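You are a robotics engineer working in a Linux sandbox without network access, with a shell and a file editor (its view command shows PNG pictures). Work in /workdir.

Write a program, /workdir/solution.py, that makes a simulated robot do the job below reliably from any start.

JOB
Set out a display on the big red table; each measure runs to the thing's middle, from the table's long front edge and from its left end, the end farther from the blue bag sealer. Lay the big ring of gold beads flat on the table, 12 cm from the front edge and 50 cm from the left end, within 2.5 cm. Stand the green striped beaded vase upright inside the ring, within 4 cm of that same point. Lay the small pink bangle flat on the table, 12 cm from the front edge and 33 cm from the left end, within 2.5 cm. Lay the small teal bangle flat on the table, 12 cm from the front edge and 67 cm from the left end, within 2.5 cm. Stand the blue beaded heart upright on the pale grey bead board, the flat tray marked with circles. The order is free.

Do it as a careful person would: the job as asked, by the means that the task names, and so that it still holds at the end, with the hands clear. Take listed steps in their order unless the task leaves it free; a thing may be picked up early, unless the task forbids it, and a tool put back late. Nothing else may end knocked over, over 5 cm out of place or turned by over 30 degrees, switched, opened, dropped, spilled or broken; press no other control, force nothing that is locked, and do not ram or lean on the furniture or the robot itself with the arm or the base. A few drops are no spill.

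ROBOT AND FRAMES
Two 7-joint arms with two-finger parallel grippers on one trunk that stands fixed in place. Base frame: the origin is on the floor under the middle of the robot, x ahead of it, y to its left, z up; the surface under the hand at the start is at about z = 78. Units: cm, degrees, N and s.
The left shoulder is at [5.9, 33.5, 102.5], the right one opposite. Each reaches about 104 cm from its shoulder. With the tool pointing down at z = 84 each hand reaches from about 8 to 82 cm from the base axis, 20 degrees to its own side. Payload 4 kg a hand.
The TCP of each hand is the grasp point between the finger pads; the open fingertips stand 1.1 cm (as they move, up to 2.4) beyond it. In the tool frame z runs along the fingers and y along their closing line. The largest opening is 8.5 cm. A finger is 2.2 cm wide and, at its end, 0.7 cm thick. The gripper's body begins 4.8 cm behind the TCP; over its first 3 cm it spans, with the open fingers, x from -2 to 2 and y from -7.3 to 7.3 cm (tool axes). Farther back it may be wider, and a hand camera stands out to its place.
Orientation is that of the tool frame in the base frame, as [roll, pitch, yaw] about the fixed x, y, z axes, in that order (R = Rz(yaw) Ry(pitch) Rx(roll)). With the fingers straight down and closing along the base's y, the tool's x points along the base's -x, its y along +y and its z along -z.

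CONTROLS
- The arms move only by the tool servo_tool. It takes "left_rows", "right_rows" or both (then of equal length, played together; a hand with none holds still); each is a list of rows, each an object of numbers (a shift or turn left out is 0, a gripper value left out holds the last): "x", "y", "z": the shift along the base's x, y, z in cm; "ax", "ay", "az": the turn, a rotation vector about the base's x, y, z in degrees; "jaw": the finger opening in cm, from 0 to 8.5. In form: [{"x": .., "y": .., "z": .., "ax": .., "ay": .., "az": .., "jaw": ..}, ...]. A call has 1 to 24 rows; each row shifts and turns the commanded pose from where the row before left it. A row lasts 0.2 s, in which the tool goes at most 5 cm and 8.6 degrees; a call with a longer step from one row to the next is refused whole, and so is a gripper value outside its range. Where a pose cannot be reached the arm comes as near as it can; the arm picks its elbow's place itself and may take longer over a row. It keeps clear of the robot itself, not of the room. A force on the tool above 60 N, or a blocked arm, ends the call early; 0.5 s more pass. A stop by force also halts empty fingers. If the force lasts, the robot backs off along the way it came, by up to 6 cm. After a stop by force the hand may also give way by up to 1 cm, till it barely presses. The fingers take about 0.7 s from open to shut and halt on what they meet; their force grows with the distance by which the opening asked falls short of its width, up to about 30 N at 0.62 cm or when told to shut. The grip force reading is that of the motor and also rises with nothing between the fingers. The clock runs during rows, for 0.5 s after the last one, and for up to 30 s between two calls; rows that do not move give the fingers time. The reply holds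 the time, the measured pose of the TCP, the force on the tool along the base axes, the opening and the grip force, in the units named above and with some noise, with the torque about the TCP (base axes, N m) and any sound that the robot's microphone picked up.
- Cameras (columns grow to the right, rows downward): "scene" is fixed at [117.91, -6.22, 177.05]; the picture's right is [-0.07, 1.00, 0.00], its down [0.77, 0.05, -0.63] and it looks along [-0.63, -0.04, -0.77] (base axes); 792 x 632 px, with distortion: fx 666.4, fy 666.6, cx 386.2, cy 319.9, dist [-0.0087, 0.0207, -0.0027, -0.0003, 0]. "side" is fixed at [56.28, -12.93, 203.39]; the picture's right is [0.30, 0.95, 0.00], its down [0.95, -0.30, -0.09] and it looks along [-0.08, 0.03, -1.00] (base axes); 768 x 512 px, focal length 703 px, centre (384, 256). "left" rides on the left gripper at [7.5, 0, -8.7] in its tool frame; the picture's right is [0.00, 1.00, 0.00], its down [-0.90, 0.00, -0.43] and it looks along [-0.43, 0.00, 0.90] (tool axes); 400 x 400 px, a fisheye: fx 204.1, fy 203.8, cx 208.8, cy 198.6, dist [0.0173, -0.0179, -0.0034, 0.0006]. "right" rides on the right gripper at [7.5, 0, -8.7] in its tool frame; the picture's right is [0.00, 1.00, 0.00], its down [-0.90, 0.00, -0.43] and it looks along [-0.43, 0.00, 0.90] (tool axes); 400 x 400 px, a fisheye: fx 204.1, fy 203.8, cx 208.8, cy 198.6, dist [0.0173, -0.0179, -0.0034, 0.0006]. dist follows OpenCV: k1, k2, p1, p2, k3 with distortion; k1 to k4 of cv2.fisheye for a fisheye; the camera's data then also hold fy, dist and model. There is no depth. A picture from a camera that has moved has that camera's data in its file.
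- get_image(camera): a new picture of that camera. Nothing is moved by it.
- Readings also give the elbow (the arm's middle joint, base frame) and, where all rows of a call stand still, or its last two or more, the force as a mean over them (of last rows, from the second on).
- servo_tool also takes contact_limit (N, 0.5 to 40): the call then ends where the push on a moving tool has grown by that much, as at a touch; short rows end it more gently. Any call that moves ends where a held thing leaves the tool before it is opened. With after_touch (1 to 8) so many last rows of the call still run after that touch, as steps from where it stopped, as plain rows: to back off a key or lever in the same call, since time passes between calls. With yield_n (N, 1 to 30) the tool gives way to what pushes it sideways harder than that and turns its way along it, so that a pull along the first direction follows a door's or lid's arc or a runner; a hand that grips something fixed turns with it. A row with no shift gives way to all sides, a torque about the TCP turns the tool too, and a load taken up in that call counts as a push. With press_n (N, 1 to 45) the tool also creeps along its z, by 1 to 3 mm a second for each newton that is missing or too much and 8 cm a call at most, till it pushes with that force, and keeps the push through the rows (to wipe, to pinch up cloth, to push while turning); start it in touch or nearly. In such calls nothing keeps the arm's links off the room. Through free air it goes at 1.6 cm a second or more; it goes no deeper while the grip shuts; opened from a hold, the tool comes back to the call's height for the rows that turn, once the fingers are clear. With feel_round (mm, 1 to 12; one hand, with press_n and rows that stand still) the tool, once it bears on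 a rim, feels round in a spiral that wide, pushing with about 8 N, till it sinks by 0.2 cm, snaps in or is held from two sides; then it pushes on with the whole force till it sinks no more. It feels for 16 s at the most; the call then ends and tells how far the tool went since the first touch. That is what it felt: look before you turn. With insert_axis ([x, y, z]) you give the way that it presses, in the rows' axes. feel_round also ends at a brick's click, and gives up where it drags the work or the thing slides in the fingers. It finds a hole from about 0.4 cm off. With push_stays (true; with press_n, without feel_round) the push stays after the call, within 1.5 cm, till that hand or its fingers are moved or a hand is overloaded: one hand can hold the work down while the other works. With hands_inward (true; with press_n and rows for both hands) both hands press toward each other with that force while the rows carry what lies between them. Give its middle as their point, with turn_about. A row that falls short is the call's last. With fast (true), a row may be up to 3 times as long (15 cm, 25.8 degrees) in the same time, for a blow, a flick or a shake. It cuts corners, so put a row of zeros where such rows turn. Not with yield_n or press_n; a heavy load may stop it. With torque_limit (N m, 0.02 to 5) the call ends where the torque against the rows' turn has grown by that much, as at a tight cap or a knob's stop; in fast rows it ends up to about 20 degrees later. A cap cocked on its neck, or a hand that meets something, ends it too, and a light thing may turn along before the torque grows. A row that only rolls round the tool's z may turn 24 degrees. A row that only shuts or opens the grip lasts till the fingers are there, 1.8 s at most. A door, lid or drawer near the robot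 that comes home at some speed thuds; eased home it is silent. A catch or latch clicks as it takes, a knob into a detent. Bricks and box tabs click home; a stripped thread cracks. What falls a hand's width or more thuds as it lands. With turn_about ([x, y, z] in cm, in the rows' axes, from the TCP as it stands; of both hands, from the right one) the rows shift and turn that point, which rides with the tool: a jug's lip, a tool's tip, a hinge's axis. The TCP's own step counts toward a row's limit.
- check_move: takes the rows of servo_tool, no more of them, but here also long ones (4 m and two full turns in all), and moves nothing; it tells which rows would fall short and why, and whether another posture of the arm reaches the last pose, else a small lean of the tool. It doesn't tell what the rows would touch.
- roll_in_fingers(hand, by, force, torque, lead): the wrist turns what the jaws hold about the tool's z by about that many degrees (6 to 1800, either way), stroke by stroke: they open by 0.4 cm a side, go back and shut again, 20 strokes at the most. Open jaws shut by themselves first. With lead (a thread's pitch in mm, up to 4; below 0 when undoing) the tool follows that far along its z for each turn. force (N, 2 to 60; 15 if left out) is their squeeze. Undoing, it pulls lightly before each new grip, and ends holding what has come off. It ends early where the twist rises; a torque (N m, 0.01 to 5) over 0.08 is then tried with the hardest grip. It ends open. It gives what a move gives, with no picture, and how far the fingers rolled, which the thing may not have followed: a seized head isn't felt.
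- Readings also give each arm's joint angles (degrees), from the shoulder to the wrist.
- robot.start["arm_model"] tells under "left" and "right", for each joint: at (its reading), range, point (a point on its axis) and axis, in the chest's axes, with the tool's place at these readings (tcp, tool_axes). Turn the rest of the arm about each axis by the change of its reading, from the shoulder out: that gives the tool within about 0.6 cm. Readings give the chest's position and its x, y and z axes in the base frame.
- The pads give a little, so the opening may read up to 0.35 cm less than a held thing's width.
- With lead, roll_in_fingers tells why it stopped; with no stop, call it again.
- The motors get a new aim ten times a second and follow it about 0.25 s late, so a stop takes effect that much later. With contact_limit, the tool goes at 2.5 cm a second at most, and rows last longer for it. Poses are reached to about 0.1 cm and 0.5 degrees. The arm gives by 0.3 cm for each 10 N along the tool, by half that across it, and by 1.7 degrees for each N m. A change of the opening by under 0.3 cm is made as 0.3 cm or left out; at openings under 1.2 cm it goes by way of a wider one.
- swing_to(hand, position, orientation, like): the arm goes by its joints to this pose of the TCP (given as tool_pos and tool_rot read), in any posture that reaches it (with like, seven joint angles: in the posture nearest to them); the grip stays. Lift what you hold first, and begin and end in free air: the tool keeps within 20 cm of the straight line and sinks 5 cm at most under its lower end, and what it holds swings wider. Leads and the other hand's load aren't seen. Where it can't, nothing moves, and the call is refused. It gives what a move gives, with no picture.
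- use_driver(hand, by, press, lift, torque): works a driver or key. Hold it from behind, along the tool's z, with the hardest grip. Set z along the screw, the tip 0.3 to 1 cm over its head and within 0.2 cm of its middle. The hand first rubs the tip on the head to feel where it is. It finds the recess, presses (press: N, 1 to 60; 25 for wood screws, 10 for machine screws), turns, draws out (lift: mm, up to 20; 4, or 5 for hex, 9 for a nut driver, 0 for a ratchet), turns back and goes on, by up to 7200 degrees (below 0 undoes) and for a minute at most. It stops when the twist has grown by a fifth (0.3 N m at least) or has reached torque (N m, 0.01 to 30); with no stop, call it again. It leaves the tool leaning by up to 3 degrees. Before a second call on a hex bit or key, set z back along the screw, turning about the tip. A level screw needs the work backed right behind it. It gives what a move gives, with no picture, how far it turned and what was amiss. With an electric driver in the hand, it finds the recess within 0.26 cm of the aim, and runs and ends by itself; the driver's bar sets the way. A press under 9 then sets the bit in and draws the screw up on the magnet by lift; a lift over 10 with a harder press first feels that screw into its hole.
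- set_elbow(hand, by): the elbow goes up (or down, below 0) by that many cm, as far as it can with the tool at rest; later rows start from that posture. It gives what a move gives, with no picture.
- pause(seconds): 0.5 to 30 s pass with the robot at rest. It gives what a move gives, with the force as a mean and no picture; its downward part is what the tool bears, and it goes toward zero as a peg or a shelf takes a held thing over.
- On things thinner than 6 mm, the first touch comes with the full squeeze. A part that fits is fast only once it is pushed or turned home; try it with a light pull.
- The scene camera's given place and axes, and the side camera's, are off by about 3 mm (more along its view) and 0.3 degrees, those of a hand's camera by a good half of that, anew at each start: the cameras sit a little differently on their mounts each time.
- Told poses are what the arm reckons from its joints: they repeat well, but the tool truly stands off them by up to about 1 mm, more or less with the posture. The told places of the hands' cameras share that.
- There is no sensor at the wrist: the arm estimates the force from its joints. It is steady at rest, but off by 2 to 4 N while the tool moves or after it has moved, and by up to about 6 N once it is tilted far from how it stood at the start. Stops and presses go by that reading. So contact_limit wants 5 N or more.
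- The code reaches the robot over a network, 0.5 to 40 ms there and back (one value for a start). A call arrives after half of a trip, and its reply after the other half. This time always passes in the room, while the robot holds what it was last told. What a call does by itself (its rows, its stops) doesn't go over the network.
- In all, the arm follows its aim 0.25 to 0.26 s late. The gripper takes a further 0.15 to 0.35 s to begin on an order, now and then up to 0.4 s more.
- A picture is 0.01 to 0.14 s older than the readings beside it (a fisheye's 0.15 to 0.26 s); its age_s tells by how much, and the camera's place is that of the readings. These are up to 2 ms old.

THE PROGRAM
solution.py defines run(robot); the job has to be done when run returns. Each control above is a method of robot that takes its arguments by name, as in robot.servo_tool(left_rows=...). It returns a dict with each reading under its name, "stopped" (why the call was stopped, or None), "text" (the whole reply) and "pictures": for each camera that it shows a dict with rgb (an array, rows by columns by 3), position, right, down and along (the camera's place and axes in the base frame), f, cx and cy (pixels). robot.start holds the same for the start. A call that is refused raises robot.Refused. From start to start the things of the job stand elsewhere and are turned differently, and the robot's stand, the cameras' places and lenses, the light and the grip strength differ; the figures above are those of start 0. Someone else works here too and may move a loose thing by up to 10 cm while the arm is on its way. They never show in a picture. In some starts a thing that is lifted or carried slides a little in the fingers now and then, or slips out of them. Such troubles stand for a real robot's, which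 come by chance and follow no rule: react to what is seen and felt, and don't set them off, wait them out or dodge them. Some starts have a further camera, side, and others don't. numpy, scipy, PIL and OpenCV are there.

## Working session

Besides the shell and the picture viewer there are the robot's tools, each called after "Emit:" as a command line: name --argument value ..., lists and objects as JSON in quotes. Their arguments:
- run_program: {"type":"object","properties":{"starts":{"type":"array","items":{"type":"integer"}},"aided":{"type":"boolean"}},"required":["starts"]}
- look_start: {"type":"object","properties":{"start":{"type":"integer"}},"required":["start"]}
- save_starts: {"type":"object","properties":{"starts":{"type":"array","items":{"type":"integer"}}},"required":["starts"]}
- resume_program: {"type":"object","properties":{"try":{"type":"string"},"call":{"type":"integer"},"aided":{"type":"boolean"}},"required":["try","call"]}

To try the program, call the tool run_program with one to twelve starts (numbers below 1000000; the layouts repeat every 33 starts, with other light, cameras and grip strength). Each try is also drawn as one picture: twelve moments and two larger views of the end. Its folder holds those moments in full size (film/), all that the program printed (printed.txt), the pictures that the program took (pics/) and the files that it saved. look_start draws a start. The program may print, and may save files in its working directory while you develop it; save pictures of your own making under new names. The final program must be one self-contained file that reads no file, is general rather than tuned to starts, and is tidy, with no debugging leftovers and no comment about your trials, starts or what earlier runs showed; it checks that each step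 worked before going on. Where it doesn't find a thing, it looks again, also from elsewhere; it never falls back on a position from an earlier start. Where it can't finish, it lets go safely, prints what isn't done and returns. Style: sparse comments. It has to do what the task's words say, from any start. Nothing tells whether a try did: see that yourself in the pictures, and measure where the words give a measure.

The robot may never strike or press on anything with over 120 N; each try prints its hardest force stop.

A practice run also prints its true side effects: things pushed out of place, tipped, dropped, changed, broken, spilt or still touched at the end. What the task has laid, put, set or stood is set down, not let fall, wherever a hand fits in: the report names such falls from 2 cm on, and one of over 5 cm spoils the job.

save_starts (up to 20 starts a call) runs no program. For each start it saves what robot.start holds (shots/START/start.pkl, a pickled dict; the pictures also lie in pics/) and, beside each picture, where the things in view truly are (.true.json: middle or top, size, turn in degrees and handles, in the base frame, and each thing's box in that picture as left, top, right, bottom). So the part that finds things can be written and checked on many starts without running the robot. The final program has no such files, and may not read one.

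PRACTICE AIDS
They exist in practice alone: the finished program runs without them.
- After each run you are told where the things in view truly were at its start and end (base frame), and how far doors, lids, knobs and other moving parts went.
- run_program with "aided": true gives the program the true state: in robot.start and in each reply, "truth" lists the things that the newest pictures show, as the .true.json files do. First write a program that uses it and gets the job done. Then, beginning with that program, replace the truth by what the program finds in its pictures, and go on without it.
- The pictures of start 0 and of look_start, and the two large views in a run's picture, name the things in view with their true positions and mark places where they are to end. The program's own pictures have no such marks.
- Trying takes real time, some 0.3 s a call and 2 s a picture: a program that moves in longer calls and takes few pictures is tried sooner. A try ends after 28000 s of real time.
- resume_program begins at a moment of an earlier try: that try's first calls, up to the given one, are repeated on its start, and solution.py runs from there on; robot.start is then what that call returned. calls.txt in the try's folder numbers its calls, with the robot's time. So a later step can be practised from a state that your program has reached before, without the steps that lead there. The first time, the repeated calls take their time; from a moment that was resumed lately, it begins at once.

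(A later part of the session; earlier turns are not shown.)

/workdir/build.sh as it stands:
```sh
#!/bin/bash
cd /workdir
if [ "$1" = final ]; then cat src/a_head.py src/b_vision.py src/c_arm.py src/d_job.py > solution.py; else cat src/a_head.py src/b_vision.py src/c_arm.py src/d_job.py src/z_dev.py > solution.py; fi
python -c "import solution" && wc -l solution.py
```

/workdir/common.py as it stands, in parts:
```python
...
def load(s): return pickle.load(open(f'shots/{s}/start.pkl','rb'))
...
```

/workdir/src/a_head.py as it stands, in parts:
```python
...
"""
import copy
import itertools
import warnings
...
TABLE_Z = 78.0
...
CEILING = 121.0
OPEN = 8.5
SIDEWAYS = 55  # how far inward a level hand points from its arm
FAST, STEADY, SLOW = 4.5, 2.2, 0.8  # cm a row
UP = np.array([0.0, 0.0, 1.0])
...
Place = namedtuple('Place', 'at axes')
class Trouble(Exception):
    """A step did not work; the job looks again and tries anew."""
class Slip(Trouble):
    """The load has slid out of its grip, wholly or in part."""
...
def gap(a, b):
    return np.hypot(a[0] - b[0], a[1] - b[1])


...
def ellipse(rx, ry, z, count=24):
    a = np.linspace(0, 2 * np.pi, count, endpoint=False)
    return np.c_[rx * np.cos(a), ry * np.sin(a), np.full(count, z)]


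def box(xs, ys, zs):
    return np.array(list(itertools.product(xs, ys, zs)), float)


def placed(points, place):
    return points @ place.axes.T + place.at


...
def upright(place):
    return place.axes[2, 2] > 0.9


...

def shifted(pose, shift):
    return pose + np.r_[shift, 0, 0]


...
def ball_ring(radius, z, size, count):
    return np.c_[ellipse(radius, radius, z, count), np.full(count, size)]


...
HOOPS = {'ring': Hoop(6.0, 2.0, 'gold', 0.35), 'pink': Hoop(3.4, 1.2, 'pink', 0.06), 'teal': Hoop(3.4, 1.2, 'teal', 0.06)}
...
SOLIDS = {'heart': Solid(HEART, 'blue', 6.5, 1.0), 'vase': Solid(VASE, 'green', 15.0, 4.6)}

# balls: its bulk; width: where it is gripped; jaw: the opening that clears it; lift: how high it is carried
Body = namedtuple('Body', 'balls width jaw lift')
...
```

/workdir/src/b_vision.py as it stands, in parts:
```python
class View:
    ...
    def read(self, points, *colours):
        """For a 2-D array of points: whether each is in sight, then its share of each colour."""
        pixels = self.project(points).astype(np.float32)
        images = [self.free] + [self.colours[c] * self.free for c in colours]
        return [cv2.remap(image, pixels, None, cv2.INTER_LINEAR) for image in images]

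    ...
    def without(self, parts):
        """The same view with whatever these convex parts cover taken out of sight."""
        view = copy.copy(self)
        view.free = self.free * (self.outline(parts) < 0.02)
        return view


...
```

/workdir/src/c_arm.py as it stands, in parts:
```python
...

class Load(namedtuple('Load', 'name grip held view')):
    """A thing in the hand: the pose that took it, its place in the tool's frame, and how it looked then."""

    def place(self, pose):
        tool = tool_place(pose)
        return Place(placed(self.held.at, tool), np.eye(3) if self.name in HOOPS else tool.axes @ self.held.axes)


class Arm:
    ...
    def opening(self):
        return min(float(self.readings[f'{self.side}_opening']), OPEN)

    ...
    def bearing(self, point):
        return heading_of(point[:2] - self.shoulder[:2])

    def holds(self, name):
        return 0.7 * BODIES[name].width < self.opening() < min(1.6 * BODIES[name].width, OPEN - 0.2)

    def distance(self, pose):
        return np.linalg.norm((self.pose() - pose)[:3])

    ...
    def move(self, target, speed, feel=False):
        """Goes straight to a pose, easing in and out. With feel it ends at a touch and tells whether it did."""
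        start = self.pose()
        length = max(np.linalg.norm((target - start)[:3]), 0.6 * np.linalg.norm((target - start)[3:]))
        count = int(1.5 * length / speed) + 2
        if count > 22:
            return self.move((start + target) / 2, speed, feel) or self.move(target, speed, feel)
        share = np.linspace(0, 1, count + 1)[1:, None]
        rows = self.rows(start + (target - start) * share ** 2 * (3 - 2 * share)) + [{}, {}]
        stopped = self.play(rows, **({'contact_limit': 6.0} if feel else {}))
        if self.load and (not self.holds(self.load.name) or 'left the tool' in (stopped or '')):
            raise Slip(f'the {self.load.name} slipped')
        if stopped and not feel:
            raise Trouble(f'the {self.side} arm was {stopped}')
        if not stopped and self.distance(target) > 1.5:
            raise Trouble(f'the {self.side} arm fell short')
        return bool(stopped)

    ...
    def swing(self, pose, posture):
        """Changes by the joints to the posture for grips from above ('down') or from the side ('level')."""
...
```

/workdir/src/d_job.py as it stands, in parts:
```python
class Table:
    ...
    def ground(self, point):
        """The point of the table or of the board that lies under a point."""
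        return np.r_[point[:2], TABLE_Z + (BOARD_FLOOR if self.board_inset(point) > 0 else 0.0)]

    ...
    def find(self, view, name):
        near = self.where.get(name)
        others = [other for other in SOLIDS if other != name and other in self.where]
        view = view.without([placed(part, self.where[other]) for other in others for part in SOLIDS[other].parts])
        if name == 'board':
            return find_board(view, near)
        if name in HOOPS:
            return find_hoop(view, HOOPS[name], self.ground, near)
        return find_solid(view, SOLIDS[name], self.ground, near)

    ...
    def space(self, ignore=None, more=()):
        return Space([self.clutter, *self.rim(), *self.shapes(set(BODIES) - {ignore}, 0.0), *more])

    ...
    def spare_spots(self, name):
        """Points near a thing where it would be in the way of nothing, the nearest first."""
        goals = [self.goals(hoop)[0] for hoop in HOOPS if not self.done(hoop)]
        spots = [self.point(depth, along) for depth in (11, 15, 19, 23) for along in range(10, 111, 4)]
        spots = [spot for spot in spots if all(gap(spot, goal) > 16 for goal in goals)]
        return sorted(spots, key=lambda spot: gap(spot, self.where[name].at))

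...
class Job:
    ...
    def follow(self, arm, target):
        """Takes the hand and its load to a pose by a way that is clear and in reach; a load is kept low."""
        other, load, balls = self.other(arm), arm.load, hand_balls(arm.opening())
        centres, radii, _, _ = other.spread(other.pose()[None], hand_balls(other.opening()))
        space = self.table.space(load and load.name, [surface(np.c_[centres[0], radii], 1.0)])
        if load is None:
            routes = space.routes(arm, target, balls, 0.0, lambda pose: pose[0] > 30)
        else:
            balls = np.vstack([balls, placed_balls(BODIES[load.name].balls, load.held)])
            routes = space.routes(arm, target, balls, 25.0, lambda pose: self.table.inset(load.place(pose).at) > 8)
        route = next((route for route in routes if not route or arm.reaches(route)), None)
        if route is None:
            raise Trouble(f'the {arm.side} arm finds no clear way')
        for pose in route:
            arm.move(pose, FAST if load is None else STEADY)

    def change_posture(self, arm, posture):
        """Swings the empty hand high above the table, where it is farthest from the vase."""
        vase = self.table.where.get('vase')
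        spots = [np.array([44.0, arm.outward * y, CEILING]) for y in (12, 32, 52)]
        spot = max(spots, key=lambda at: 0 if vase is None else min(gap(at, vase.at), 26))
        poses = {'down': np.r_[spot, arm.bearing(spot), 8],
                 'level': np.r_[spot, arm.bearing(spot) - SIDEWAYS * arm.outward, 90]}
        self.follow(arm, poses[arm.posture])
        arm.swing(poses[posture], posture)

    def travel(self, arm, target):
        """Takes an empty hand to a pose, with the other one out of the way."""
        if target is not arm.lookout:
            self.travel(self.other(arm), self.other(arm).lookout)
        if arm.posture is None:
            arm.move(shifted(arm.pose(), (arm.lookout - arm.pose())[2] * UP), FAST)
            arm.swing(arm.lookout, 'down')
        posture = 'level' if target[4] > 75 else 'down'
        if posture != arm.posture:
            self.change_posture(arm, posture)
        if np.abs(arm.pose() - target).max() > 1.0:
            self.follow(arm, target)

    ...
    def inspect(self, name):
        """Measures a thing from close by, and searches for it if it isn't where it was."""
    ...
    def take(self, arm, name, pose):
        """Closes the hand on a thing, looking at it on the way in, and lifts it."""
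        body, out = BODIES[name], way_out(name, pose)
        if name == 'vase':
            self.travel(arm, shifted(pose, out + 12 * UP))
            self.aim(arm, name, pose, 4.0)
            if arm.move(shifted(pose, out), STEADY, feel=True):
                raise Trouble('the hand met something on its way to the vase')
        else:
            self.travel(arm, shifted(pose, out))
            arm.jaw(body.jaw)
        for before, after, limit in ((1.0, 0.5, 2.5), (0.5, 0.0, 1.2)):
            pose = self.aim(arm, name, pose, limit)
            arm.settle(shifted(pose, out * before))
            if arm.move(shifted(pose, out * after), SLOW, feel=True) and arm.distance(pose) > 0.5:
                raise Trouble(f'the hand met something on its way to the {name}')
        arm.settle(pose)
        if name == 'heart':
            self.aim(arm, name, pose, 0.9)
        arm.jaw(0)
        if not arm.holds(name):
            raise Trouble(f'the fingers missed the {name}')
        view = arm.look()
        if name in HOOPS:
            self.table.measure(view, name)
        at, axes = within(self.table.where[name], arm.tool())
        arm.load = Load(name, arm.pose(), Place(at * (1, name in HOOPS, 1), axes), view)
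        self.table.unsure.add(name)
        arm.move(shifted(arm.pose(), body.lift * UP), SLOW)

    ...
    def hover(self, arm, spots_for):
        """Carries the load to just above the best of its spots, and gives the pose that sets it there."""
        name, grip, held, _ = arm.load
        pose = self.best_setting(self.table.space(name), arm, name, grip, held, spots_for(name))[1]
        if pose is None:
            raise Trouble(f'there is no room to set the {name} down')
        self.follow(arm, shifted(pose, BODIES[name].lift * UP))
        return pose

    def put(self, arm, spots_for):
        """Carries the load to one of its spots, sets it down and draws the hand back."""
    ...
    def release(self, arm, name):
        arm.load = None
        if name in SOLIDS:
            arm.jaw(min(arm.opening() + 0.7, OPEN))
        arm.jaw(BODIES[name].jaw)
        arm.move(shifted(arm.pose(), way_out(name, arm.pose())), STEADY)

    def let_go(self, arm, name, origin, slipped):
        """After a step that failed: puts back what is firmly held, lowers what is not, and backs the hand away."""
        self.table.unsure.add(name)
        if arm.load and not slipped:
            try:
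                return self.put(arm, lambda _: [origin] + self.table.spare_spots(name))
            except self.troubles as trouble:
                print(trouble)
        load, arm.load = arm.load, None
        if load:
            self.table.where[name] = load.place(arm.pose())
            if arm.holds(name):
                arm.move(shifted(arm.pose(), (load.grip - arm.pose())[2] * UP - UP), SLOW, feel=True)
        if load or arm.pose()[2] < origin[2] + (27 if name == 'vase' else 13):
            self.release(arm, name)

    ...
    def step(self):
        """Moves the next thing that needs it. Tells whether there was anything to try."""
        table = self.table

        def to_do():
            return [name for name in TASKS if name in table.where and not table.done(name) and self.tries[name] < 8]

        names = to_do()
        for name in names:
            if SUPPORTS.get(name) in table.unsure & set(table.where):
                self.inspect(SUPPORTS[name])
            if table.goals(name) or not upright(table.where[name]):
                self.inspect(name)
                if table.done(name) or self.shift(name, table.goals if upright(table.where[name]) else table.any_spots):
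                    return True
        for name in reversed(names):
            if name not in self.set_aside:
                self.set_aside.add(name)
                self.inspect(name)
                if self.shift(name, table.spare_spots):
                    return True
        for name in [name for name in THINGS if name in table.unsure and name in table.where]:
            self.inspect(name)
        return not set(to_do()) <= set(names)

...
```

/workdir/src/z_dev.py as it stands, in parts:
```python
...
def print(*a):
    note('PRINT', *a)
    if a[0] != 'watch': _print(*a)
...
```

```bash
cd /workdir && for d in runs/010* runs/011* runs/012*; do echo $d; grep -h "servo.* o [67]\.[0-9]" $d/out.txt | awk '{for(i=1;i<=NF;i++) if($i=="o") printf "%s ", $(i+1)}'; echo; done; echo vase; for d in runs/008* runs/01[34]*; do awk '/PLAN vase/{c++} c>=1' $d/out.txt | grep "servo.* o [67]\.[0-9]" | grep -v release | awk '{for(i=1;i<=NF;i++) if($i=="o") print $(i+1)}' | uniq | tr '\n' ' '; echo -n "| "; done; echo; echo hoops;  for d in runs/008* runs/01[34]*; do grep "servo.* o [012]\.[0-9]" $d/out.txt | awk '{for(i=1;i<=NF;i++) if($i=="o") print $(i+1)}' | uniq | tr '\n' ' '; echo -n "| "; done
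```

```text
runs/010_start47
7.64 7.64 
runs/011_start47
7.28 7.28 7.28 7.28 7.2 7.88 
runs/012_start47
7.24 7.15 7.15 7.15 7.15 7.15 7.15 7.15 7.15 7.84 6.01 7.04 7.04 7.04 7.04 7.04 7.04 7.04 7.04 7.76 
vase
7.17 | 6.64 | 7.08 6.96 6.88 | 6.99 6.6 | 7.03 | 7.04 | 7.16 | 6.84 | 6.88 | 7.16 | 6.97 6.6 | 7.1 | 6.93 | 6.67 6.63 | 6.68 | 7.04 6.99 | 7.11 | 6.72 6.67 | 7.1 | 7.11 | 7.15 | 6.88 | 7.17 7.08 7.05 | 6.83 | 7.15 7.12 7.08 | 7.05 6.91 6.75 | 7.04 | 7.05 | 6.77 6.64 | 7.13 | 
hoops
1.96 1.29 | 1.96 1.2 | 1.96 1.4 1.32 1.2 | 2.01 1.2 0.0 1.41 1.2 | 1.96 1.2 1.15 0.0 1.4 | 1.96 1.2 1.32 1.16 | 1.94 1.19 1.37 | 1.97 1.25 1.19 1.16 1.19 | 2.02 1.15 1.12 1.19 | 1.96 1.33 0.0 1.21 | 1.96 1.2 | 2.0 1.37 1.18 | 2.01 1.11 1.2 | 1.95 1.21 1.17 | 1.96 1.2 | 1.96 1.2 | 2.01 1.19 | 1.96 1.32 1.2 | 2.0 1.18 1.37 | 2.01 1.19 | 1.95 1.2 | 1.96 1.2 | 1.95 1.2 1.29 1.2 | 1.96 1.19 1.36 | 1.95 1.2 1.15 1.2 | 1.97 1.19 1.4 | 1.96 1.21 | 1.97 1.19 | 1.96 1.37 1.31 1.21 | 1.94 1.19 | 
```

```bash
cd /workdir && python3 - <<'E'
s=open('src/c_arm.py').read()
s=s.replace("""class Load(namedtuple('Load', 'name grip held view')):
    \"\"\"A thing in the hand: the pose that took it, its place in the tool's frame, and how it looked then.\"\"\"
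""","""class Load(namedtuple('Load', 'name grip held opening view')):
    \"\"\"A thing in the hand: the pose that took it, its place in the tool's frame, and the opening and picture then.\"\"\"
""")
s=s.replace("""        if self.load and (not self.holds(self.load.name) or 'left the tool' in (stopped or '')):
            raise Slip(f'the {self.load.name} slipped')
""","""        load = self.load
        if load and (abs(self.opening() - load.opening) > BODIES[load.name].play or 'left the tool' in (stopped or '')):
            raise Slip(f'the {load.name} slipped')
""")
open('src/c_arm.py','w').write(s)

s=open('src/a_head.py').read()
a=s.index("# balls: its bulk")
s=s[:a]+"""HEART_BALLS = np.array([(-2.5, 0, 7.6, 3.4), (2.5, 0, 7.6, 3.4), (0, 0, 4.4, 3.1), (0, 0, 1.6, 1.6)])
VASE_BALLS = np.vstack([ball_ring(2.1, 1.5, 1.5, 6), ball_ring(5.3, 29.2, 1.5, 12),
                        [(0, 0, 7.5, 6.3), (0, 0, 12, 6.8), (0, 0, 17, 6.3), (0, 0, 24, 3.8)]])

# balls: its bulk; width: where it is gripped; play: by how much a sound grip's opening may change;
# jaw: the opening that clears it; lift: how high it is carried; stride: how far between checks of the grip
Body = namedtuple('Body', 'balls width play jaw lift stride')
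BODIES = {name: Body(ball_ring(hoop.radius, hoop.bead / 2, hoop.bead / 2, 16), hoop.bead, 0.5, hoop.bead + 2.2, 3.0, 30)
          for name, hoop in HOOPS.items()}
BODIES.update(heart=Body(HEART_BALLS, 5.3, 0.2, OPEN, 2.5, 4), vase=Body(VASE_BALLS, 7.0, 1.0, OPEN, 3.5, 30))


"""
open('src/a_head.py','w').write(s)

s=open('src/d_job.py').read()
s=s.replace("""        others = [other for other in SOLIDS if other != name and other in self.where]
        view = view.without([placed(part, self.where[other]) for other in others for part in SOLIDS[other].parts])
""","""        view = view.without([placed(np.vstack([ellipse(3.8, 3.8, 0), *solid.parts]), self.where[other])
                             for other, solid in SOLIDS.items() if other != name and other in self.where])
""")
s=s.replace("""        for pose in route:
            arm.move(pose, FAST if load is None else STEADY)
""","""        for end in route:
            strides = 1 if load is None else int(arm.distance(end) / BODIES[load.name].stride) + 1
            for pose in np.linspace(arm.pose(), end, strides + 1)[1:]:
                arm.move(pose, FAST if load is None else STEADY)
""")
a=s.index("        spots = [np.array([44.0, arm.outward * y, CEILING])"); b=s.index("    def travel")
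s=s[:a]+"""        spots = [np.array([44.0, arm.outward * y, CEILING]) for y in (12, 32, 52)]
        for spot in sorted(spots, key=lambda at: 0 if vase is None else -min(gap(at, vase.at), 26))[:2]:
            poses = {'down': np.r_[spot, arm.bearing(spot), 8],
                     'level': np.r_[spot, arm.bearing(spot) - SIDEWAYS * arm.outward, 90]}
            self.follow(arm, poses[arm.posture])
            with contextlib.suppress(self.robot.Refused):
                return arm.swing(poses[posture], posture)
        raise Trouble(f'the {arm.side} arm cannot change its posture')

"""+s[b:]
s=s.replace("Place(at * (1, name in HOOPS, 1), axes), view)","Place(at * (1, name in HOOPS, 1), axes), arm.opening(), view)")
s=s.replace("name, grip, held, _ = arm.load","name, grip, held = arm.load[:3]")
a=s.index("    def let_go"); b=s.index("    def shift")
s=s[:a]+'''    def lower(self, arm, load):
        """Stands a load that sits badly in the fingers on the nearest clear ground."""
        foot, tree = self.table.ground(load.place(arm.pose()).at), self.table.space(load.name).tree
        shifts = sorted(box(range(-6, 7, 2), range(-6, 7, 2), (0,)), key=np.linalg.norm)
        shift = next((shift for shift in shifts if tree.query(foot + shift)[0] > 3.5), shifts[0])
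        if shift.any():
            arm.move(shifted(arm.pose(), 2 * UP), SLOW)
            arm.move(shifted(arm.pose(), shift), SLOW)
        height = load.place(arm.pose()).at[2] - TABLE_Z if upright(load.place(arm.pose())) else 0
        arm.move(shifted(arm.pose(), -max(height + 0.5, (arm.pose() - load.grip)[2]) * UP), SLOW, feel=True)

    def let_go(self, arm, name, origin, slipped):
        """After a step that failed: puts back what is firmly held, lowers what is not, and backs the hand away."""
        self.table.unsure.add(name)
        if arm.load and not slipped:
            try:
                return self.put(arm, lambda _: [origin] + self.table.spare_spots(name))
            except self.troubles as trouble:
                print(trouble)
        load, arm.load = arm.load, None
        if load and arm.holds(name):
            self.lower(arm, load)
        if load:
            self.table.where[name] = load.place(arm.pose())
        if load or arm.pose()[2] < origin[2] + (27 if name == 'vase' else 13):
            self.release(arm, name)

'''+s[b:]
s=s.replace("""        names = to_do()
        for name in names:
""","""        if 'vase' in table.unsure and 'vase' in table.where:
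            self.inspect('vase')
        names = to_do()
        for name in names:
""")
open('src/d_job.py','w').write(s)
s=open('src/a_head.py').read()
s=s.replace("import copy\n","import contextlib\nimport copy\n")
open('src/a_head.py','w').write(s)
E
./build.sh
```

```text
1203 solution.py
```

```bash
cd /workdir && python3 - <<'E'
s=open('src/d_job.py').read()
a=s.index("        if shift.any():"); b=s.index("    def let_go")
s=s[:a]+'''        if shift.any():
            with contextlib.suppress(*self.troubles):
                arm.move(shifted(arm.pose(), 2 * UP), SLOW)
                arm.move(shifted(arm.pose(), shift), SLOW)
        arm.move(shifted(arm.pose(), (load.grip[2] - 1.5 - arm.pose()[2]) * UP), SLOW, feel=True)

'''+s[b:]
open('src/d_job.py','w').write(s)
E
./build.sh; cat > chk.py <<'E'
# end-state errors from the dev logs
import sys,pickle,numpy as np,re
for d in sys.argv[1:]:
    C=pickle.load(open(d+'/calls.pkl','rb')); o=open(d+'/out.txt').read()
    print(d[5:],'t',[c[2]['clock'] for c in C if c[0]!='plan'][-1],[l[6:60] for l in o.split('\n') if l.startswith('PRINT') and 'set out' not in l and 'watch' not in l or 'REFUSED' in l])
E
```

```text
1203 solution.py
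```

Emit:
run_program --starts '[71,53,72,69,73,74,75,76,77,78,79,80]' --aided true

```text
start 71: the program ran to its end; ended at 628 s after 463 calls; force stops 0; side effects: heart blue tipped; picture: runs/015_start71/film.png
truly, at the start (base frame, cm): bead ring middle [44.2, -9.6, 79.0], turned 54.0 degrees; threading table front edge top [47.5, -9.0, 78.0], turned -90.0 degrees; striped beaded vase middle [45.5, -37.6, 93.4], turned -169.0 degrees; bead bangle middle [75.0, 2.0, 79.1], turned -90.0 degrees; bead bangle middle [75.5, -8.0, 79.1], turned -90.0 degrees; beaded heart middle [43.0, 40.0, 83.4], turned -162.0 degrees; bead board top [75.0, -3.0, 78.5], turned -90.0 degrees; jar lid middle [72.0, -26.5, 87.4], turned -90.0 degrees; beaded duck middle [67.9, 23.5, 81.7], turned -110.0 degrees; bead cup middle [72.0, 32.0, 81.8], turned -90.0 degrees; thread spool middle [72.0, 16.0, 80.2], turned -90.0 degrees
truly, at the end (base frame, cm): bead ring middle [47.0, 5.9, 79.0], turned 67.0 degrees; threading table front edge top [47.5, -9.0, 78.0], turned -90.0 degrees; striped beaded vase middle [47.2, 5.7, 93.4], turned -153.0 degrees; bead bangle middle [47.1, 23.0, 78.6], turned -50.0 degrees; bead bangle middle [46.9, -10.9, 78.6], turned -71.0 degrees; beaded heart middle [56.8, -22.3, 80.5], turned -79.0 degrees; bead board top [71.9, -4.2, 78.5], turned -100.0 degrees; jar lid middle [72.0, -26.5, 87.4], turned -90.0 degrees; bag sealer time dial middle [67.1, -38.5, 83.2], turned to 0.0 degrees (shut 0.0, open 180.0); beaded duck middle [67.9, 23.5, 81.7], turned -110.0 degrees
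truly, parts that move: bag sealer time dial turns from 0 (shut) to 180 (open) degrees: 0 at the start, 0 to 0 on the way, 0 at the end; bead gauge power switch turns from -28 (shut) to 28 (open) degrees: -28 at the start, -28 to -28 on the way, -28 at the end; counting scale tare button slides from 0 (shut) to 2 (open) mm: -0 at the start, -0 to -0 on the way, -0 at the end; bead spinner power switch turns from -28 (shut) to 28 (open) degrees: -28 at the start, -28 to -28 on the way, -28 at the end; bag sealer arm turns from -13 (shut) to 0 (open) degrees: -13 at the start, -13 to -13 on the way, -13 at the end; bag sealer power switch turns from -28 (shut) to 28 (open) degrees: -28 at the start, -28 to -28 on the way, -28 at the end
the pink slipped
the teal slipped
the heart slipped
the heart slipped
the heart slipped
the heart slipped
the heart slipped
the heart slipped
Not done: stand the heart on the board

start 53: the program ran to its end; ended at 299 s after 193 calls; force stops 0; side effects: none; picture: runs/015_start53/film.png
truly, at the start (base frame, cm): bead ring middle [62.0, -14.8, 79.0], turned -165.0 degrees; threading table front edge top [52.5, -9.0, 78.0], turned -90.0 degrees; striped beaded vase middle [55.4, -56.5, 93.4], turned 43.0 degrees; bead bangle middle [80.0, 2.1, 79.1], turned -90.0 degrees; bead bangle middle [80.5, -7.9, 79.1], turned -90.0 degrees; beaded heart middle [58.0, 35.3, 83.4], turned -77.0 degrees; bead board top [80.0, -2.9, 78.5], turned -90.0 degrees; beaded duck middle [72.9, 23.6, 81.7], turned -110.0 degrees; jar lid middle [77.0, -26.4, 87.4], turned -90.0 degrees; thread spool middle [77.0, 16.1, 80.2], turned -90.0 degrees
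truly, at the end (base frame, cm): bead ring middle [52.1, 6.1, 79.0], turned -140.0 degrees; threading table front edge top [52.5, -9.0, 78.0], turned -90.0 degrees; striped beaded vase middle [52.4, 6.0, 93.4], turned 108.0 degrees; bead bangle middle [51.9, 23.2, 78.6], turned -47.0 degrees; bead bangle middle [52.1, -11.1, 78.6], turned -92.0 degrees; beaded heart middle [80.1, -2.8, 83.9], turned -27.0 degrees; bead board top [80.0, -2.9, 78.5], turned -90.0 degrees; jar lid middle [77.0, -26.4, 87.4], turned -90.0 degrees
truly, parts that move: bag sealer power switch turns from -28 (shut) to 28 (open) degrees: -28 at the start, -28 to -28 on the way, -28 at the end; bag sealer time dial turns from 0 (shut) to 180 (open) degrees: 0 at the start, 0 to 0 on the way, 0 at the end; bag sealer arm turns from -13 (shut) to 0 (open) degrees: -13 at the start, -13 to -13 on the way, -13 at the end; bead gauge power switch turns from -28 (shut) to 28 (open) degrees: -28 at the start, -28 to -28 on the way, -28 at the end; counting scale tare button slides from 0 (shut) to 2 (open) mm: -0 at the start, -0 to -0 on the way, -0 at the end; bead spinner power switch turns from -28 (shut) to 28 (open) degrees: -28 at the start, -28 to -28 on the way, -28 at the end
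The display is set out.

start 72: the program ran to its end; ended at 387 s after 257 calls; force stops 0; side effects: none; picture: runs/015_start72/film.png
truly, at the start (base frame, cm): bead ring middle [45.8, -20.5, 79.0], turned 91.0 degrees; threading table front edge top [52.5, -14.0, 78.0], turned -90.0 degrees; striped beaded vase middle [54.7, -39.5, 93.4], turned 31.0 degrees; bead bangle middle [82.9, -5.0, 79.1], turned -90.0 degrees; bead bangle middle [83.4, -15.0, 79.1], turned -90.0 degrees; beaded heart middle [64.3, 28.3, 83.4], turned 175.0 degrees; bead board top [82.9, -10.0, 78.5], turned -90.0 degrees
truly, at the end (base frame, cm): bead ring middle [51.9, 1.6, 79.0], turned 110.0 degrees; threading table front edge top [52.5, -14.0, 78.0], turned -90.0 degrees; striped beaded vase middle [53.0, 1.5, 93.4], turned 73.0 degrees; bead bangle middle [52.9, 18.7, 78.6], turned -32.0 degrees; bead bangle middle [52.3, -15.3, 78.6], turned -102.0 degrees; beaded heart middle [81.4, -10.1, 83.9], turned 150.0 degrees; bead board top [82.9, -10.0, 78.5], turned -90.0 degrees
truly, parts that move: bag sealer time dial turns from 0 (shut) to 180 (open) degrees: 0 at the start, 0 to 0 on the way, 0 at the end; bead spinner power switch turns from -28 (shut) to 28 (open) degrees: -28 at the start, -28 to -28 on the way, -28 at the end; bead gauge power switch turns from -28 (shut) to 28 (open) degrees: -28 at the start, -28 to -28 on the way, -28 at the end; counting scale tare button slides from 0 (shut) to 2 (open) mm: -0 at the start, -0 to -0 on the way, -0 at the end; bead gauge thumb lever turns from 0 (shut) to 17 (open) degrees: -0 at the start, -0 to -0 on the way, -0 at the end; bag sealer power switch turns from -28 (shut) to 28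 (open) degrees: -28 at the start, -28 to -28 on the way, -28 at the end; bag sealer arm turns from -13 (shut) to 0 (open) degrees: -13 at the start, -13 to -13 on the way, -13 at the end
the pink met something before it was down
the pink slipped
The display is set out.

start 69: the program ran to its end; ended at 317 s after 205 calls; force stops 0; side effects: none; picture: runs/015_start69/film.png
truly, at the start (base frame, cm): bead ring middle [57.2, -19.0, 79.0], turned 53.0 degrees; threading table front edge top [52.5, -14.0, 78.0], turned -90.0 degrees; striped beaded vase middle [56.3, -59.7, 93.4], turned 175.0 degrees; bead bangle middle [82.8, -5.0, 79.1], turned -90.0 degrees; bead bangle middle [83.3, -15.0, 79.1], turned -90.0 degrees; beaded heart middle [58.8, 37.2, 83.4], turned 23.0 degrees; bead board top [82.8, -10.0, 78.5], turned -90.0 degrees; beaded duck middle [75.7, 16.6, 81.7], turned -110.0 degrees
truly, at the end (base frame, cm): bead ring middle [52.1, 0.9, 79.0], turned 77.0 degrees; threading table front edge top [52.5, -14.0, 78.0], turned -90.0 degrees; striped beaded vase middle [51.9, 1.1, 93.4], turned -121.0 degrees; bead bangle middle [52.0, 18.1, 78.6], turned -84.0 degrees; bead bangle middle [51.8, -16.1, 78.6], turned -151.0 degrees; beaded heart middle [82.5, -9.5, 83.9], turned -29.0 degrees; bead board top [82.8, -10.0, 78.5], turned -90.0 degrees
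truly, parts that move: bag sealer power switch turns from -28 (shut) to 28 (open) degrees: -28 at the start, -28 to -28 on the way, -28 at the end; bag sealer time dial turns from 0 (shut) to 180 (open) degrees: 0 at the start, 0 to 0 on the way, 0 at the end; bead gauge power switch turns from -28 (shut) to 28 (open) degrees: -28 at the start, -28 to -28 on the way, -28 at the end; bead spinner power switch turns from -28 (shut) to 28 (open) degrees: -28 at the start, -28 to -28 on the way, -28 at the end; counting scale tare button slides from 0 (shut) to 2 (open) mm: -0 at the start, -0 to -0 on the way, -0 at the end; bag sealer arm turns from -13 (shut) to 0 (open) degrees: -13 at the start, -13 to -13 on the way, -13 at the end
The display is set out.

start 73: the program ran to its end; ended at 332 s after 234 calls; force stops 0; side effects: none; picture: runs/015_start73/film.png
truly, at the start (base frame, cm): bead ring middle [47.1, -12.1, 79.0], turned 108.0 degrees; threading table front edge top [47.5, -9.0, 78.0], turned -90.0 degrees; striped beaded vase middle [55.1, -40.2, 93.4], turned -45.0 degrees; bead bangle middle [75.0, 3.7, 79.1], turned -90.0 degrees; bead bangle middle [75.5, -6.3, 79.1], turned -90.0 degrees; beaded heart middle [56.0, 42.1, 83.4], turned -151.0 degrees; bead board top [75.0, -1.3, 78.5], turned -90.0 degrees; beaded duck middle [67.9, 25.2, 81.7], turned -110.0 degrees; bead cup middle [72.0, 33.7, 81.8], turned -90.0 degrees; thread spool middle [72.0, 17.7, 80.2], turned -90.0 degrees; jar lid middle [72.0, -24.8, 87.4], turned -90.0 degrees; screw-top jar middle [72.0, -24.8, 82.9], turned -90.0 degrees; bead cup middle [74.0, 42.7, 81.8], turned -90.0 degrees; bag sealer time dial middle [67.1, -38.5, 83.2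], turned to 0.0 degrees (shut 0.0, open 180.0); beaded pen pot middle [77.0, -18.3, 82.3], turned -90.0 degrees; beading needle middle [82.0, 22.2, 78.9], turned -90.0 degrees
truly, at the end (base frame, cm): bead ring middle [47.3, 6.1, 79.0], turned 127.0 degrees; threading table front edge top [47.5, -9.0, 78.0], turned -90.0 degrees; striped beaded vase middle [47.6, 6.3, 93.4], turned 6.0 degrees; bead bangle middle [47.3, 23.1, 78.6], turned -43.0 degrees; bead bangle middle [47.1, -11.0, 78.6], turned -93.0 degrees; beaded heart middle [74.6, -0.8, 83.9], turned 155.0 degrees; bead board top [75.1, -1.3, 78.5], turned -90.0 degrees; jar lid middle [72.0, -24.8, 87.4], turned -90.0 degrees; bag sealer time dial middle [67.1, -38.5, 83.2], turned to 0.0 degrees (shut 0.0, open 180.0); beaded duck middle [67.9, 25.2, 81.7], turned -110.0 degrees
truly, parts that move: bag sealer time dial turns from 0 (shut) to 180 (open) degrees: 0 at the start, 0 to 0 on the way, 0 at the end; bag sealer power switch turns from -28 (shut) to 28 (open) degrees: -28 at the start, -28 to -28 on the way, -28 at the end; bead gauge power switch turns from -28 (shut) to 28 (open) degrees: -28 at the start, -28 to -28 on the way, -28 at the end; counting scale tare button slides from 0 (shut) to 2 (open) mm: -0 at the start, -0 to -0 on the way, -0 at the end; bead spinner power switch turns from -28 (shut) to 28 (open) degrees: -28 at the start, -28 to -28 on the way, -28 at the end; bag sealer arm turns from -13 (shut) to 0 (open) degrees: -13 at the start, -13 to -13 on the way, -13 at the end
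the pink slipped
The display is set out.

start 74: the program ran to its end; ended at 388 s after 249 calls; force stops 0; side effects: none; picture: runs/015_start74/film.png
truly, at the start (base frame, cm): bead ring middle [49.2, -11.6, 79.0], turned -179.0 degrees; threading table front edge top [52.5, -14.0, 78.0], turned -90.0 degrees; striped beaded vase middle [51.5, -61.6, 93.4], turned 136.0 degrees; bead bangle middle [73.9, -5.0, 79.1], turned -90.0 degrees; bead bangle middle [74.4, -15.0, 79.1], turned -90.0 degrees; beaded heart middle [52.9, 38.6, 83.4], turned -44.0 degrees; bead board top [73.9, -10.0, 78.5], turned -90.0 degrees; beaded duck middle [66.8, 16.5, 81.7], turned -110.0 degrees; jar lid middle [70.9, -33.5, 87.4], turned -90.0 degrees; thread spool middle [70.9, 9.0, 80.2], turned -90.0 degrees; bead cup middle [70.9, 25.0, 81.8], turned -90.0 degrees; screw-top jar middle [70.9, -33.5, 82.9], turned -90.0 degrees
truly, at the end (base frame, cm): bead ring middle [52.3, 1.7, 79.0], turned -168.0 degrees; threading table front edge top [52.5, -14.0, 78.0], turned -90.0 degrees; striped beaded vase middle [52.4, 1.5, 93.4], turned -155.0 degrees; bead bangle middle [52.0, 18.2, 78.6], turned -96.0 degrees; bead bangle middle [52.0, -15.5, 78.6], turned -126.0 degrees; beaded heart middle [73.4, -10.1, 83.9], turned -35.0 degrees; bead board top [73.9, -10.0, 78.5], turned -90.0 degrees; jar lid middle [70.9, -33.5, 87.4], turned -90.0 degrees; screw-top jar middle [70.9, -33.5, 82.9], turned -90.0 degrees
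truly, parts that move: bag sealer power switch turns from -28 (shut) to 28 (open) degrees: -28 at the start, -28 to -28 on the way, -28 at the end; bag sealer time dial turns from 0 (shut) to 180 (open) degrees: 0 at the start, 0 to 0 on the way, 0 at the end; bead gauge power switch turns from -28 (shut) to 28 (open) degrees: -28 at the start, -28 to -28 on the way, -28 at the end; counting scale tare button slides from 0 (shut) to 2 (open) mm: -0 at the start, -0 to -0 on the way, -0 at the end; bead spinner power switch turns from -28 (shut) to 28 (open) degrees: -28 at the start, -28 to -28 on the way, -28 at the end; bag sealer arm turns from -13 (shut) to 0 (open) degrees: -13 at the start, -13 to -13 on the way, -13 at the end
the heart slipped
the hand met something on its way to the vase
The display is set out.

start 75: the program ran to its end; ended at 340 s after 228 calls; force stops 0; side effects: none; picture: runs/015_start75/film.png
truly, at the start (base frame, cm): bead ring middle [49.1, -9.8, 79.0], turned -162.0 degrees; threading table front edge top [47.5, -4.0, 78.0], turned -90.0 degrees; striped beaded vase middle [46.5, -54.5, 93.4], turned 72.0 degrees; bead bangle middle [78.5, 5.0, 79.1], turned -90.0 degrees; bead bangle middle [79.0, -5.0, 79.1], turned -90.0 degrees; beaded heart middle [40.2, 42.9, 83.4], turned 101.0 degrees; bead board top [78.5, 0.0, 78.5], turned -90.0 degrees; beaded duck middle [71.4, 26.5, 81.7], turned -110.0 degrees; thread spool middle [75.5, 19.0, 80.2], turned -90.0 degrees
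truly, at the end (base frame, cm): bead ring middle [47.2, 11.2, 79.0], turned -148.0 degrees; threading table front edge top [47.5, -4.0, 78.0], turned -90.0 degrees; striped beaded vase middle [47.1, 11.5, 93.4], turned 147.0 degrees; bead bangle middle [47.2, 28.0, 78.6], turned -31.0 degrees; bead bangle middle [47.1, -5.8, 78.6], turned -85.0 degrees; beaded heart middle [78.3, 0.1, 83.9], turned -25.0 degrees; bead board top [78.5, 0.0, 78.5], turned -90.0 degrees; bag sealer time dial middle [67.1, -33.5, 83.2], turned to 0.0 degrees (shut 0.0, open 180.0); jar lid middle [75.5, -23.5, 87.4], turned -90.0 degrees
truly, parts that move: bag sealer time dial turns from 0 (shut) to 180 (open) degrees: 0 at the start, 0 to 0 on the way, 0 at the end; bag sealer power switch turns from -28 (shut) to 28 (open) degrees: -28 at the start, -28 to -28 on the way, -28 at the end; bead gauge power switch turns from -28 (shut) to 28 (open) degrees: -28 at the start, -28 to -28 on the way, -28 at the end; bead spinner power switch turns from -28 (shut) to 28 (open) degrees: -28 at the start, -28 to -28 on the way, -28 at the end; counting scale tare button slides from 0 (shut) to 2 (open) mm: -0 at the start, -0 to -0 on the way, -0 at the end; bag sealer arm turns from -13 (shut) to 0 (open) degrees: -13 at the start, -13 to -13 on the way, -13 at the end
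the heart slipped
the right arm finds no clear way
The display is set out.

start 76: the program ran to its end; ended at 314 s after 204 calls; force stops 0; side effects: none; picture: runs/015_start76/film.png
truly, at the start (base frame, cm): bead ring middle [52.5, -13.2, 79.0], turned -137.0 degrees; threading table front edge top [47.5, -4.0, 78.0], turned -90.0 degrees; striped beaded vase middle [43.6, -40.9, 93.4], turned -109.0 degrees; bead bangle middle [79.5, 5.0, 79.1], turned -90.0 degrees; bead bangle middle [80.0, -5.0, 79.1], turned -90.0 degrees; beaded heart middle [44.5, 39.9, 83.4], turned 180.0 degrees; bead board top [79.5, 0.0, 78.5], turned -90.0 degrees; jar lid middle [76.5, -23.5, 87.4], turned -90.0 degrees; bag sealer time dial middle [67.1, -33.5, 83.2], turned to 0.0 degrees (shut 0.0, open 180.0)
truly, at the end (base frame, cm): bead ring middle [47.3, 11.2, 79.0], turned -112.0 degrees; threading table front edge top [47.5, -4.0, 78.0], turned -90.0 degrees; striped beaded vase middle [47.6, 11.8, 93.4], turned -85.0 degrees; bead bangle middle [46.9, 28.2, 78.6], turned -28.0 degrees; bead bangle middle [46.9, -5.6, 78.6], turned -124.0 degrees; beaded heart middle [77.7, 3.5, 83.9], turned 157.0 degrees; bead board top [79.5, 0.0, 78.5], turned -90.0 degrees; bag sealer time dial middle [67.1, -33.5, 83.2], turned to 0.0 degrees (shut 0.0, open 180.0); jar lid middle [76.5, -23.5, 87.4], turned -90.0 degrees
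truly, parts that move: bag sealer time dial turns from 0 (shut) to 180 (open) degrees: 0 at the start, 0 to 0 on the way, 0 at the end; bag sealer arm turns from -13 (shut) to 0 (open) degrees: -13 at the start, -13 to -13 on the way, -13 at the end; bag sealer power switch turns from -28 (shut) to 28 (open) degrees: -28 at the start, -28 to -28 on the way, -28 at the end; bead gauge power switch turns from -28 (shut) to 28 (open) degrees: -28 at the start, -28 to -28 on the way, -28 at the end; bead spinner power switch turns from -28 (shut) to 28 (open) degrees: -28 at the start, -28 to -28 on the way, -28 at the end; counting scale tare button slides from 0 (shut) to 2 (open) mm: -0 at the start, -0 to -0 on the way, -0 at the end
The display is set out.

start 77: the program ran to its end; ended at 318 s after 205 calls; force stops 0; side effects: none; picture: runs/015_start77/film.png
truly, at the start (base frame, cm): bead ring middle [42.3, -25.0, 79.0], turned -33.0 degrees; threading table front edge top [47.5, -14.0, 78.0], turned -90.0 degrees; striped beaded vase middle [50.3, -53.1, 93.4], turned 174.0 degrees; bead bangle middle [70.4, -5.0, 79.1], turned -90.0 degrees; bead bangle middle [70.9, -15.0, 79.1], turned -90.0 degrees; beaded heart middle [57.6, 37.1, 83.4], turned -89.0 degrees; bead board top [70.4, -10.0, 78.5], turned -90.0 degrees; beaded duck middle [63.3, 16.5, 81.7], turned -110.0 degrees; thread spool middle [67.4, 9.0, 80.2], turned -90.0 degrees; bead cup middle [67.4, 25.0, 81.8], turned -90.0 degrees; jar lid middle [67.4, -33.5, 87.4], turned -90.0 degrees; screw-top jar middle [67.4, -33.5, 82.9], turned -90.0 degrees; bead cup middle [69.4, 34.0, 81.8], turned -90.0 degrees
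truly, at the end (base frame, cm): bead ring middle [46.9, 0.6, 79.0], turned -20.0 degrees; threading table front edge top [47.5, -14.0, 78.0], turned -90.0 degrees; striped beaded vase middle [47.0, 0.8, 93.4], turned -123.0 degrees; bead bangle middle [46.7, 17.8, 78.6], turned -81.0 degrees; bead bangle middle [47.0, -16.2, 78.6], turned -114.0 degrees; beaded heart middle [70.5, -9.9, 83.9], turned 147.0 degrees; bead board top [70.4, -10.0, 78.5], turned -90.0 degrees; jar lid middle [67.4, -33.5, 87.4], turned -90.0 degrees; screw-top jar middle [67.4, -33.5, 82.9], turned -90.0 degrees; bag sealer time dial middle [67.1, -43.5, 83.2], turned to 0.0 degrees (shut 0.0, open 180.0); bead cup middle [67.4, 25.0, 81.8], turned -90.0 degrees; beaded duck middle [63.3, 16.5, 81.7], turned -110.0 degrees; bead cup middle [69.4, 34.0, 81.8], turned -90.0 degrees
truly, parts that move: bag sealer time dial turns from 0 (shut) to 180 (open) degrees: 0 at the start, 0 to 0 on the way, 0 at the end; bag sealer power switch turns from -28 (shut) to 28 (open) degrees: -28 at the start, -28 to -28 on the way, -28 at the end; counting scale tare button slides from 0 (shut) to 2 (open) mm: -0 at the start, -0 to -0 on the way, -0 at the end; bead spinner power switch turns from -28 (shut) to 28 (open) degrees: -28 at the start, -28 to -28 on the way, -28 at the end; bag sealer arm turns from -13 (shut) to 0 (open) degrees: -13 at the start, -13 to -13 on the way, -13 at the end
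The display is set out.

start 78: the program ran to its end; ended at 291 s after 196 calls; force stops 0; side effects: none; picture: runs/015_start78/film.png
truly, at the start (base frame, cm): bead ring middle [58.3, -8.1, 79.0], turned -13.0 degrees; threading table front edge top [47.5, -9.0, 78.0], turned -90.0 degrees; striped beaded vase middle [46.5, -48.0, 93.4], turned -67.0 degrees; bead bangle middle [79.4, 0.0, 79.1], turned -90.0 degrees; bead bangle middle [79.9, -10.0, 79.1], turned -90.0 degrees; beaded heart middle [47.2, 40.4, 83.4], turned 148.0 degrees; bead board top [79.4, -5.0, 78.5], turned -90.0 degrees; bag sealer time dial middle [67.1, -38.5, 83.2], turned to 0.0 degrees (shut 0.0, open 180.0); jar lid middle [76.4, -28.5, 87.4], turned -90.0 degrees
truly, at the end (base frame, cm): bead ring middle [47.1, 6.3, 79.0], turned 4.0 degrees; threading table front edge top [47.5, -9.0, 78.0], turned -90.0 degrees; striped beaded vase middle [47.4, 6.6, 93.4], turned -3.0 degrees; bead bangle middle [47.2, 23.1, 78.6], turned -121.0 degrees; bead bangle middle [47.0, -11.0, 78.6], turned -134.0 degrees; beaded heart middle [77.3, -2.0, 83.9], turned 153.0 degrees; bead board top [79.4, -5.0, 78.5], turned -90.0 degrees; bag sealer time dial middle [67.1, -38.5, 83.2], turned to 0.0 degrees (shut 0.0, open 180.0); jar lid middle [76.4, -28.5, 87.4], turned -90.0 degrees
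truly, parts that move: bag sealer time dial turns from 0 (shut) to 180 (open) degrees: 0 at the start, 0 to 0 on the way, 0 at the end; bead gauge power switch turns from -28 (shut) to 28 (open) degrees: -28 at the start, -28 to -28 on the way, -28 at the end; bead spinner power switch turns from -28 (shut) to 28 (open) degrees: -28 at the start, -28 to -28 on the way, -28 at the end; counting scale tare button slides from 0 (shut) to 2 (open) mm: -0 at the start, -0 to -0 on the way, -0 at the end; bag sealer power switch turns from -28 (shut) to 28 (open) degrees: -28 at the start, -28 to -28 on the way, -28 at the end; bag sealer arm turns from -13 (shut) to 0 (open) degrees: -13 at the start, -13 to -13 on the way, -13 at the end
The display is set out.

start 79: the program ran to its end; ended at 309 s after 204 calls; force stops 0; side effects: none; picture: runs/015_start79/film.png
truly, at the start (base frame, cm): bead ring middle [54.0, -22.5, 79.0], turned -24.0 degrees; threading table front edge top [52.5, -14.0, 78.0], turned -90.0 degrees; striped beaded vase middle [49.9, -49.4, 93.4], turned 114.0 degrees; bead bangle middle [80.0, -2.2, 79.1], turned -90.0 degrees; bead bangle middle [80.5, -12.2, 79.1], turned -90.0 degrees; beaded heart middle [58.9, 38.5, 83.4], turned -141.0 degrees; bead board top [80.0, -7.2, 78.5], turned -90.0 degrees; beaded duck middle [72.9, 19.4, 81.7], turned -110.0 degrees; thread spool middle [77.0, 11.8, 80.2], turned -90.0 degrees; jar lid middle [77.0, -30.7, 87.4], turned -90.0 degrees
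truly, at the end (base frame, cm): bead ring middle [52.1, 0.7, 79.0], turned -3.0 degrees; threading table front edge top [52.5, -14.0, 78.0], turned -90.0 degrees; striped beaded vase middle [52.3, 1.4, 93.4], turned 170.0 degrees; bead bangle middle [52.2, 17.7, 78.6], turned -81.0 degrees; bead bangle middle [52.0, -15.7, 78.6], turned -138.0 degrees; beaded heart middle [79.7, -6.8, 83.9], turned 151.0 degrees; bead board top [80.0, -7.2, 78.5], turned -90.0 degrees; jar lid middle [77.0, -30.7, 87.4], turned -90.0 degrees
truly, parts that move: bag sealer time dial turns from 0 (shut) to 180 (open) degrees: 0 at the start, 0 to 0 on the way, 0 at the end; bag sealer power switch turns from -28 (shut) to 28 (open) degrees: -28 at the start, -28 to -28 on the way, -28 at the end; bag sealer arm turns from -13 (shut) to 0 (open) degrees: -13 at the start, -13 to -13 on the way, -13 at the end; bead gauge power switch turns from -28 (shut) to 28 (open) degrees: -28 at the start, -28 to -28 on the way, -28 at the end; bead spinner power switch turns from -28 (shut) to 28 (open) degrees: -28 at the start, -28 to -28 on the way, -28 at the end; counting scale tare button slides from 0 (shut) to 2 (open) mm: -0 at the start, -0 to -0 on the way, -0 at the end
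The display is set out.

start 80: the program ran to its end; ended at 436 s after 307 calls; force stops 0; side effects: none; picture: runs/015_start80/film.png
truly, at the start (base frame, cm): bead ring middle [58.0, -15.9, 79.0], turned -15.0 degrees; threading table front edge top [52.5, -4.0, 78.0], turned -90.0 degrees; striped beaded vase middle [52.4, -57.7, 93.4], turned 151.0 degrees; bead bangle middle [75.2, 5.0, 79.1], turned -90.0 degrees; bead bangle middle [75.7, -5.0, 79.1], turned -90.0 degrees; beaded heart middle [47.0, 43.8, 83.4], turned 179.0 degrees; bead board top [75.2, 0.0, 78.5], turned -90.0 degrees; jar lid middle [72.2, -23.5, 87.4], turned -90.0 degrees; screw-top jar middle [72.2, -23.5, 82.9], turned -90.0 degrees; bag sealer time dial middle [72.1, -33.5, 83.2], turned to 0.0 degrees (shut 0.0, open 180.0); beaded pen pot middle [77.2, -17.0, 82.3], turned -90.0 degrees; bead board middle [75.2, 0.0, 78.6], turned -90.0 degrees
truly, at the end (base frame, cm): bead ring middle [52.2, 10.6, 79.0], turned 10.0 degrees; threading table front edge top [52.5, -4.0, 78.0], turned -90.0 degrees; striped beaded vase middle [52.3, 10.3, 93.4], turned -139.0 degrees; bead bangle middle [52.1, 27.8, 78.6], turned -44.0 degrees; bead bangle middle [52.2, -6.6, 78.6], turned -103.0 degrees; beaded heart middle [74.9, 0.0, 83.9], turned 154.0 degrees; bead board top [75.1, 0.0, 78.5], turned -90.0 degrees; jar lid middle [72.2, -23.5, 87.4], turned -90.0 degrees; beaded duck middle [68.1, 26.5, 81.7], turned -110.0 degrees; bag sealer time dial middle [72.1, -33.5, 83.2], turned to 0.0 degrees (shut 0.0, open 180.0)
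truly, parts that move: bag sealer time dial turns from 0 (shut) to 180 (open) degrees: 0 at the start, 0 to 0 on the way, 0 at the end; bag sealer power switch turns from -28 (shut) to 28 (open) degrees: -28 at the start, -28 to -28 on the way, -28 at the end; counting scale tare button slides from 0 (shut) to 2 (open) mm: -0 at the start, -0 to -0 on the way, -0 at the end; bag sealer arm turns from -13 (shut) to 0 (open) degrees: -13 at the start, -13 to -13 on the way, -13 at the end
the pink slipped
the fingers missed the teal
the fingers missed the teal
the fingers missed the teal
the fingers missed the teal
The display is set out.
```

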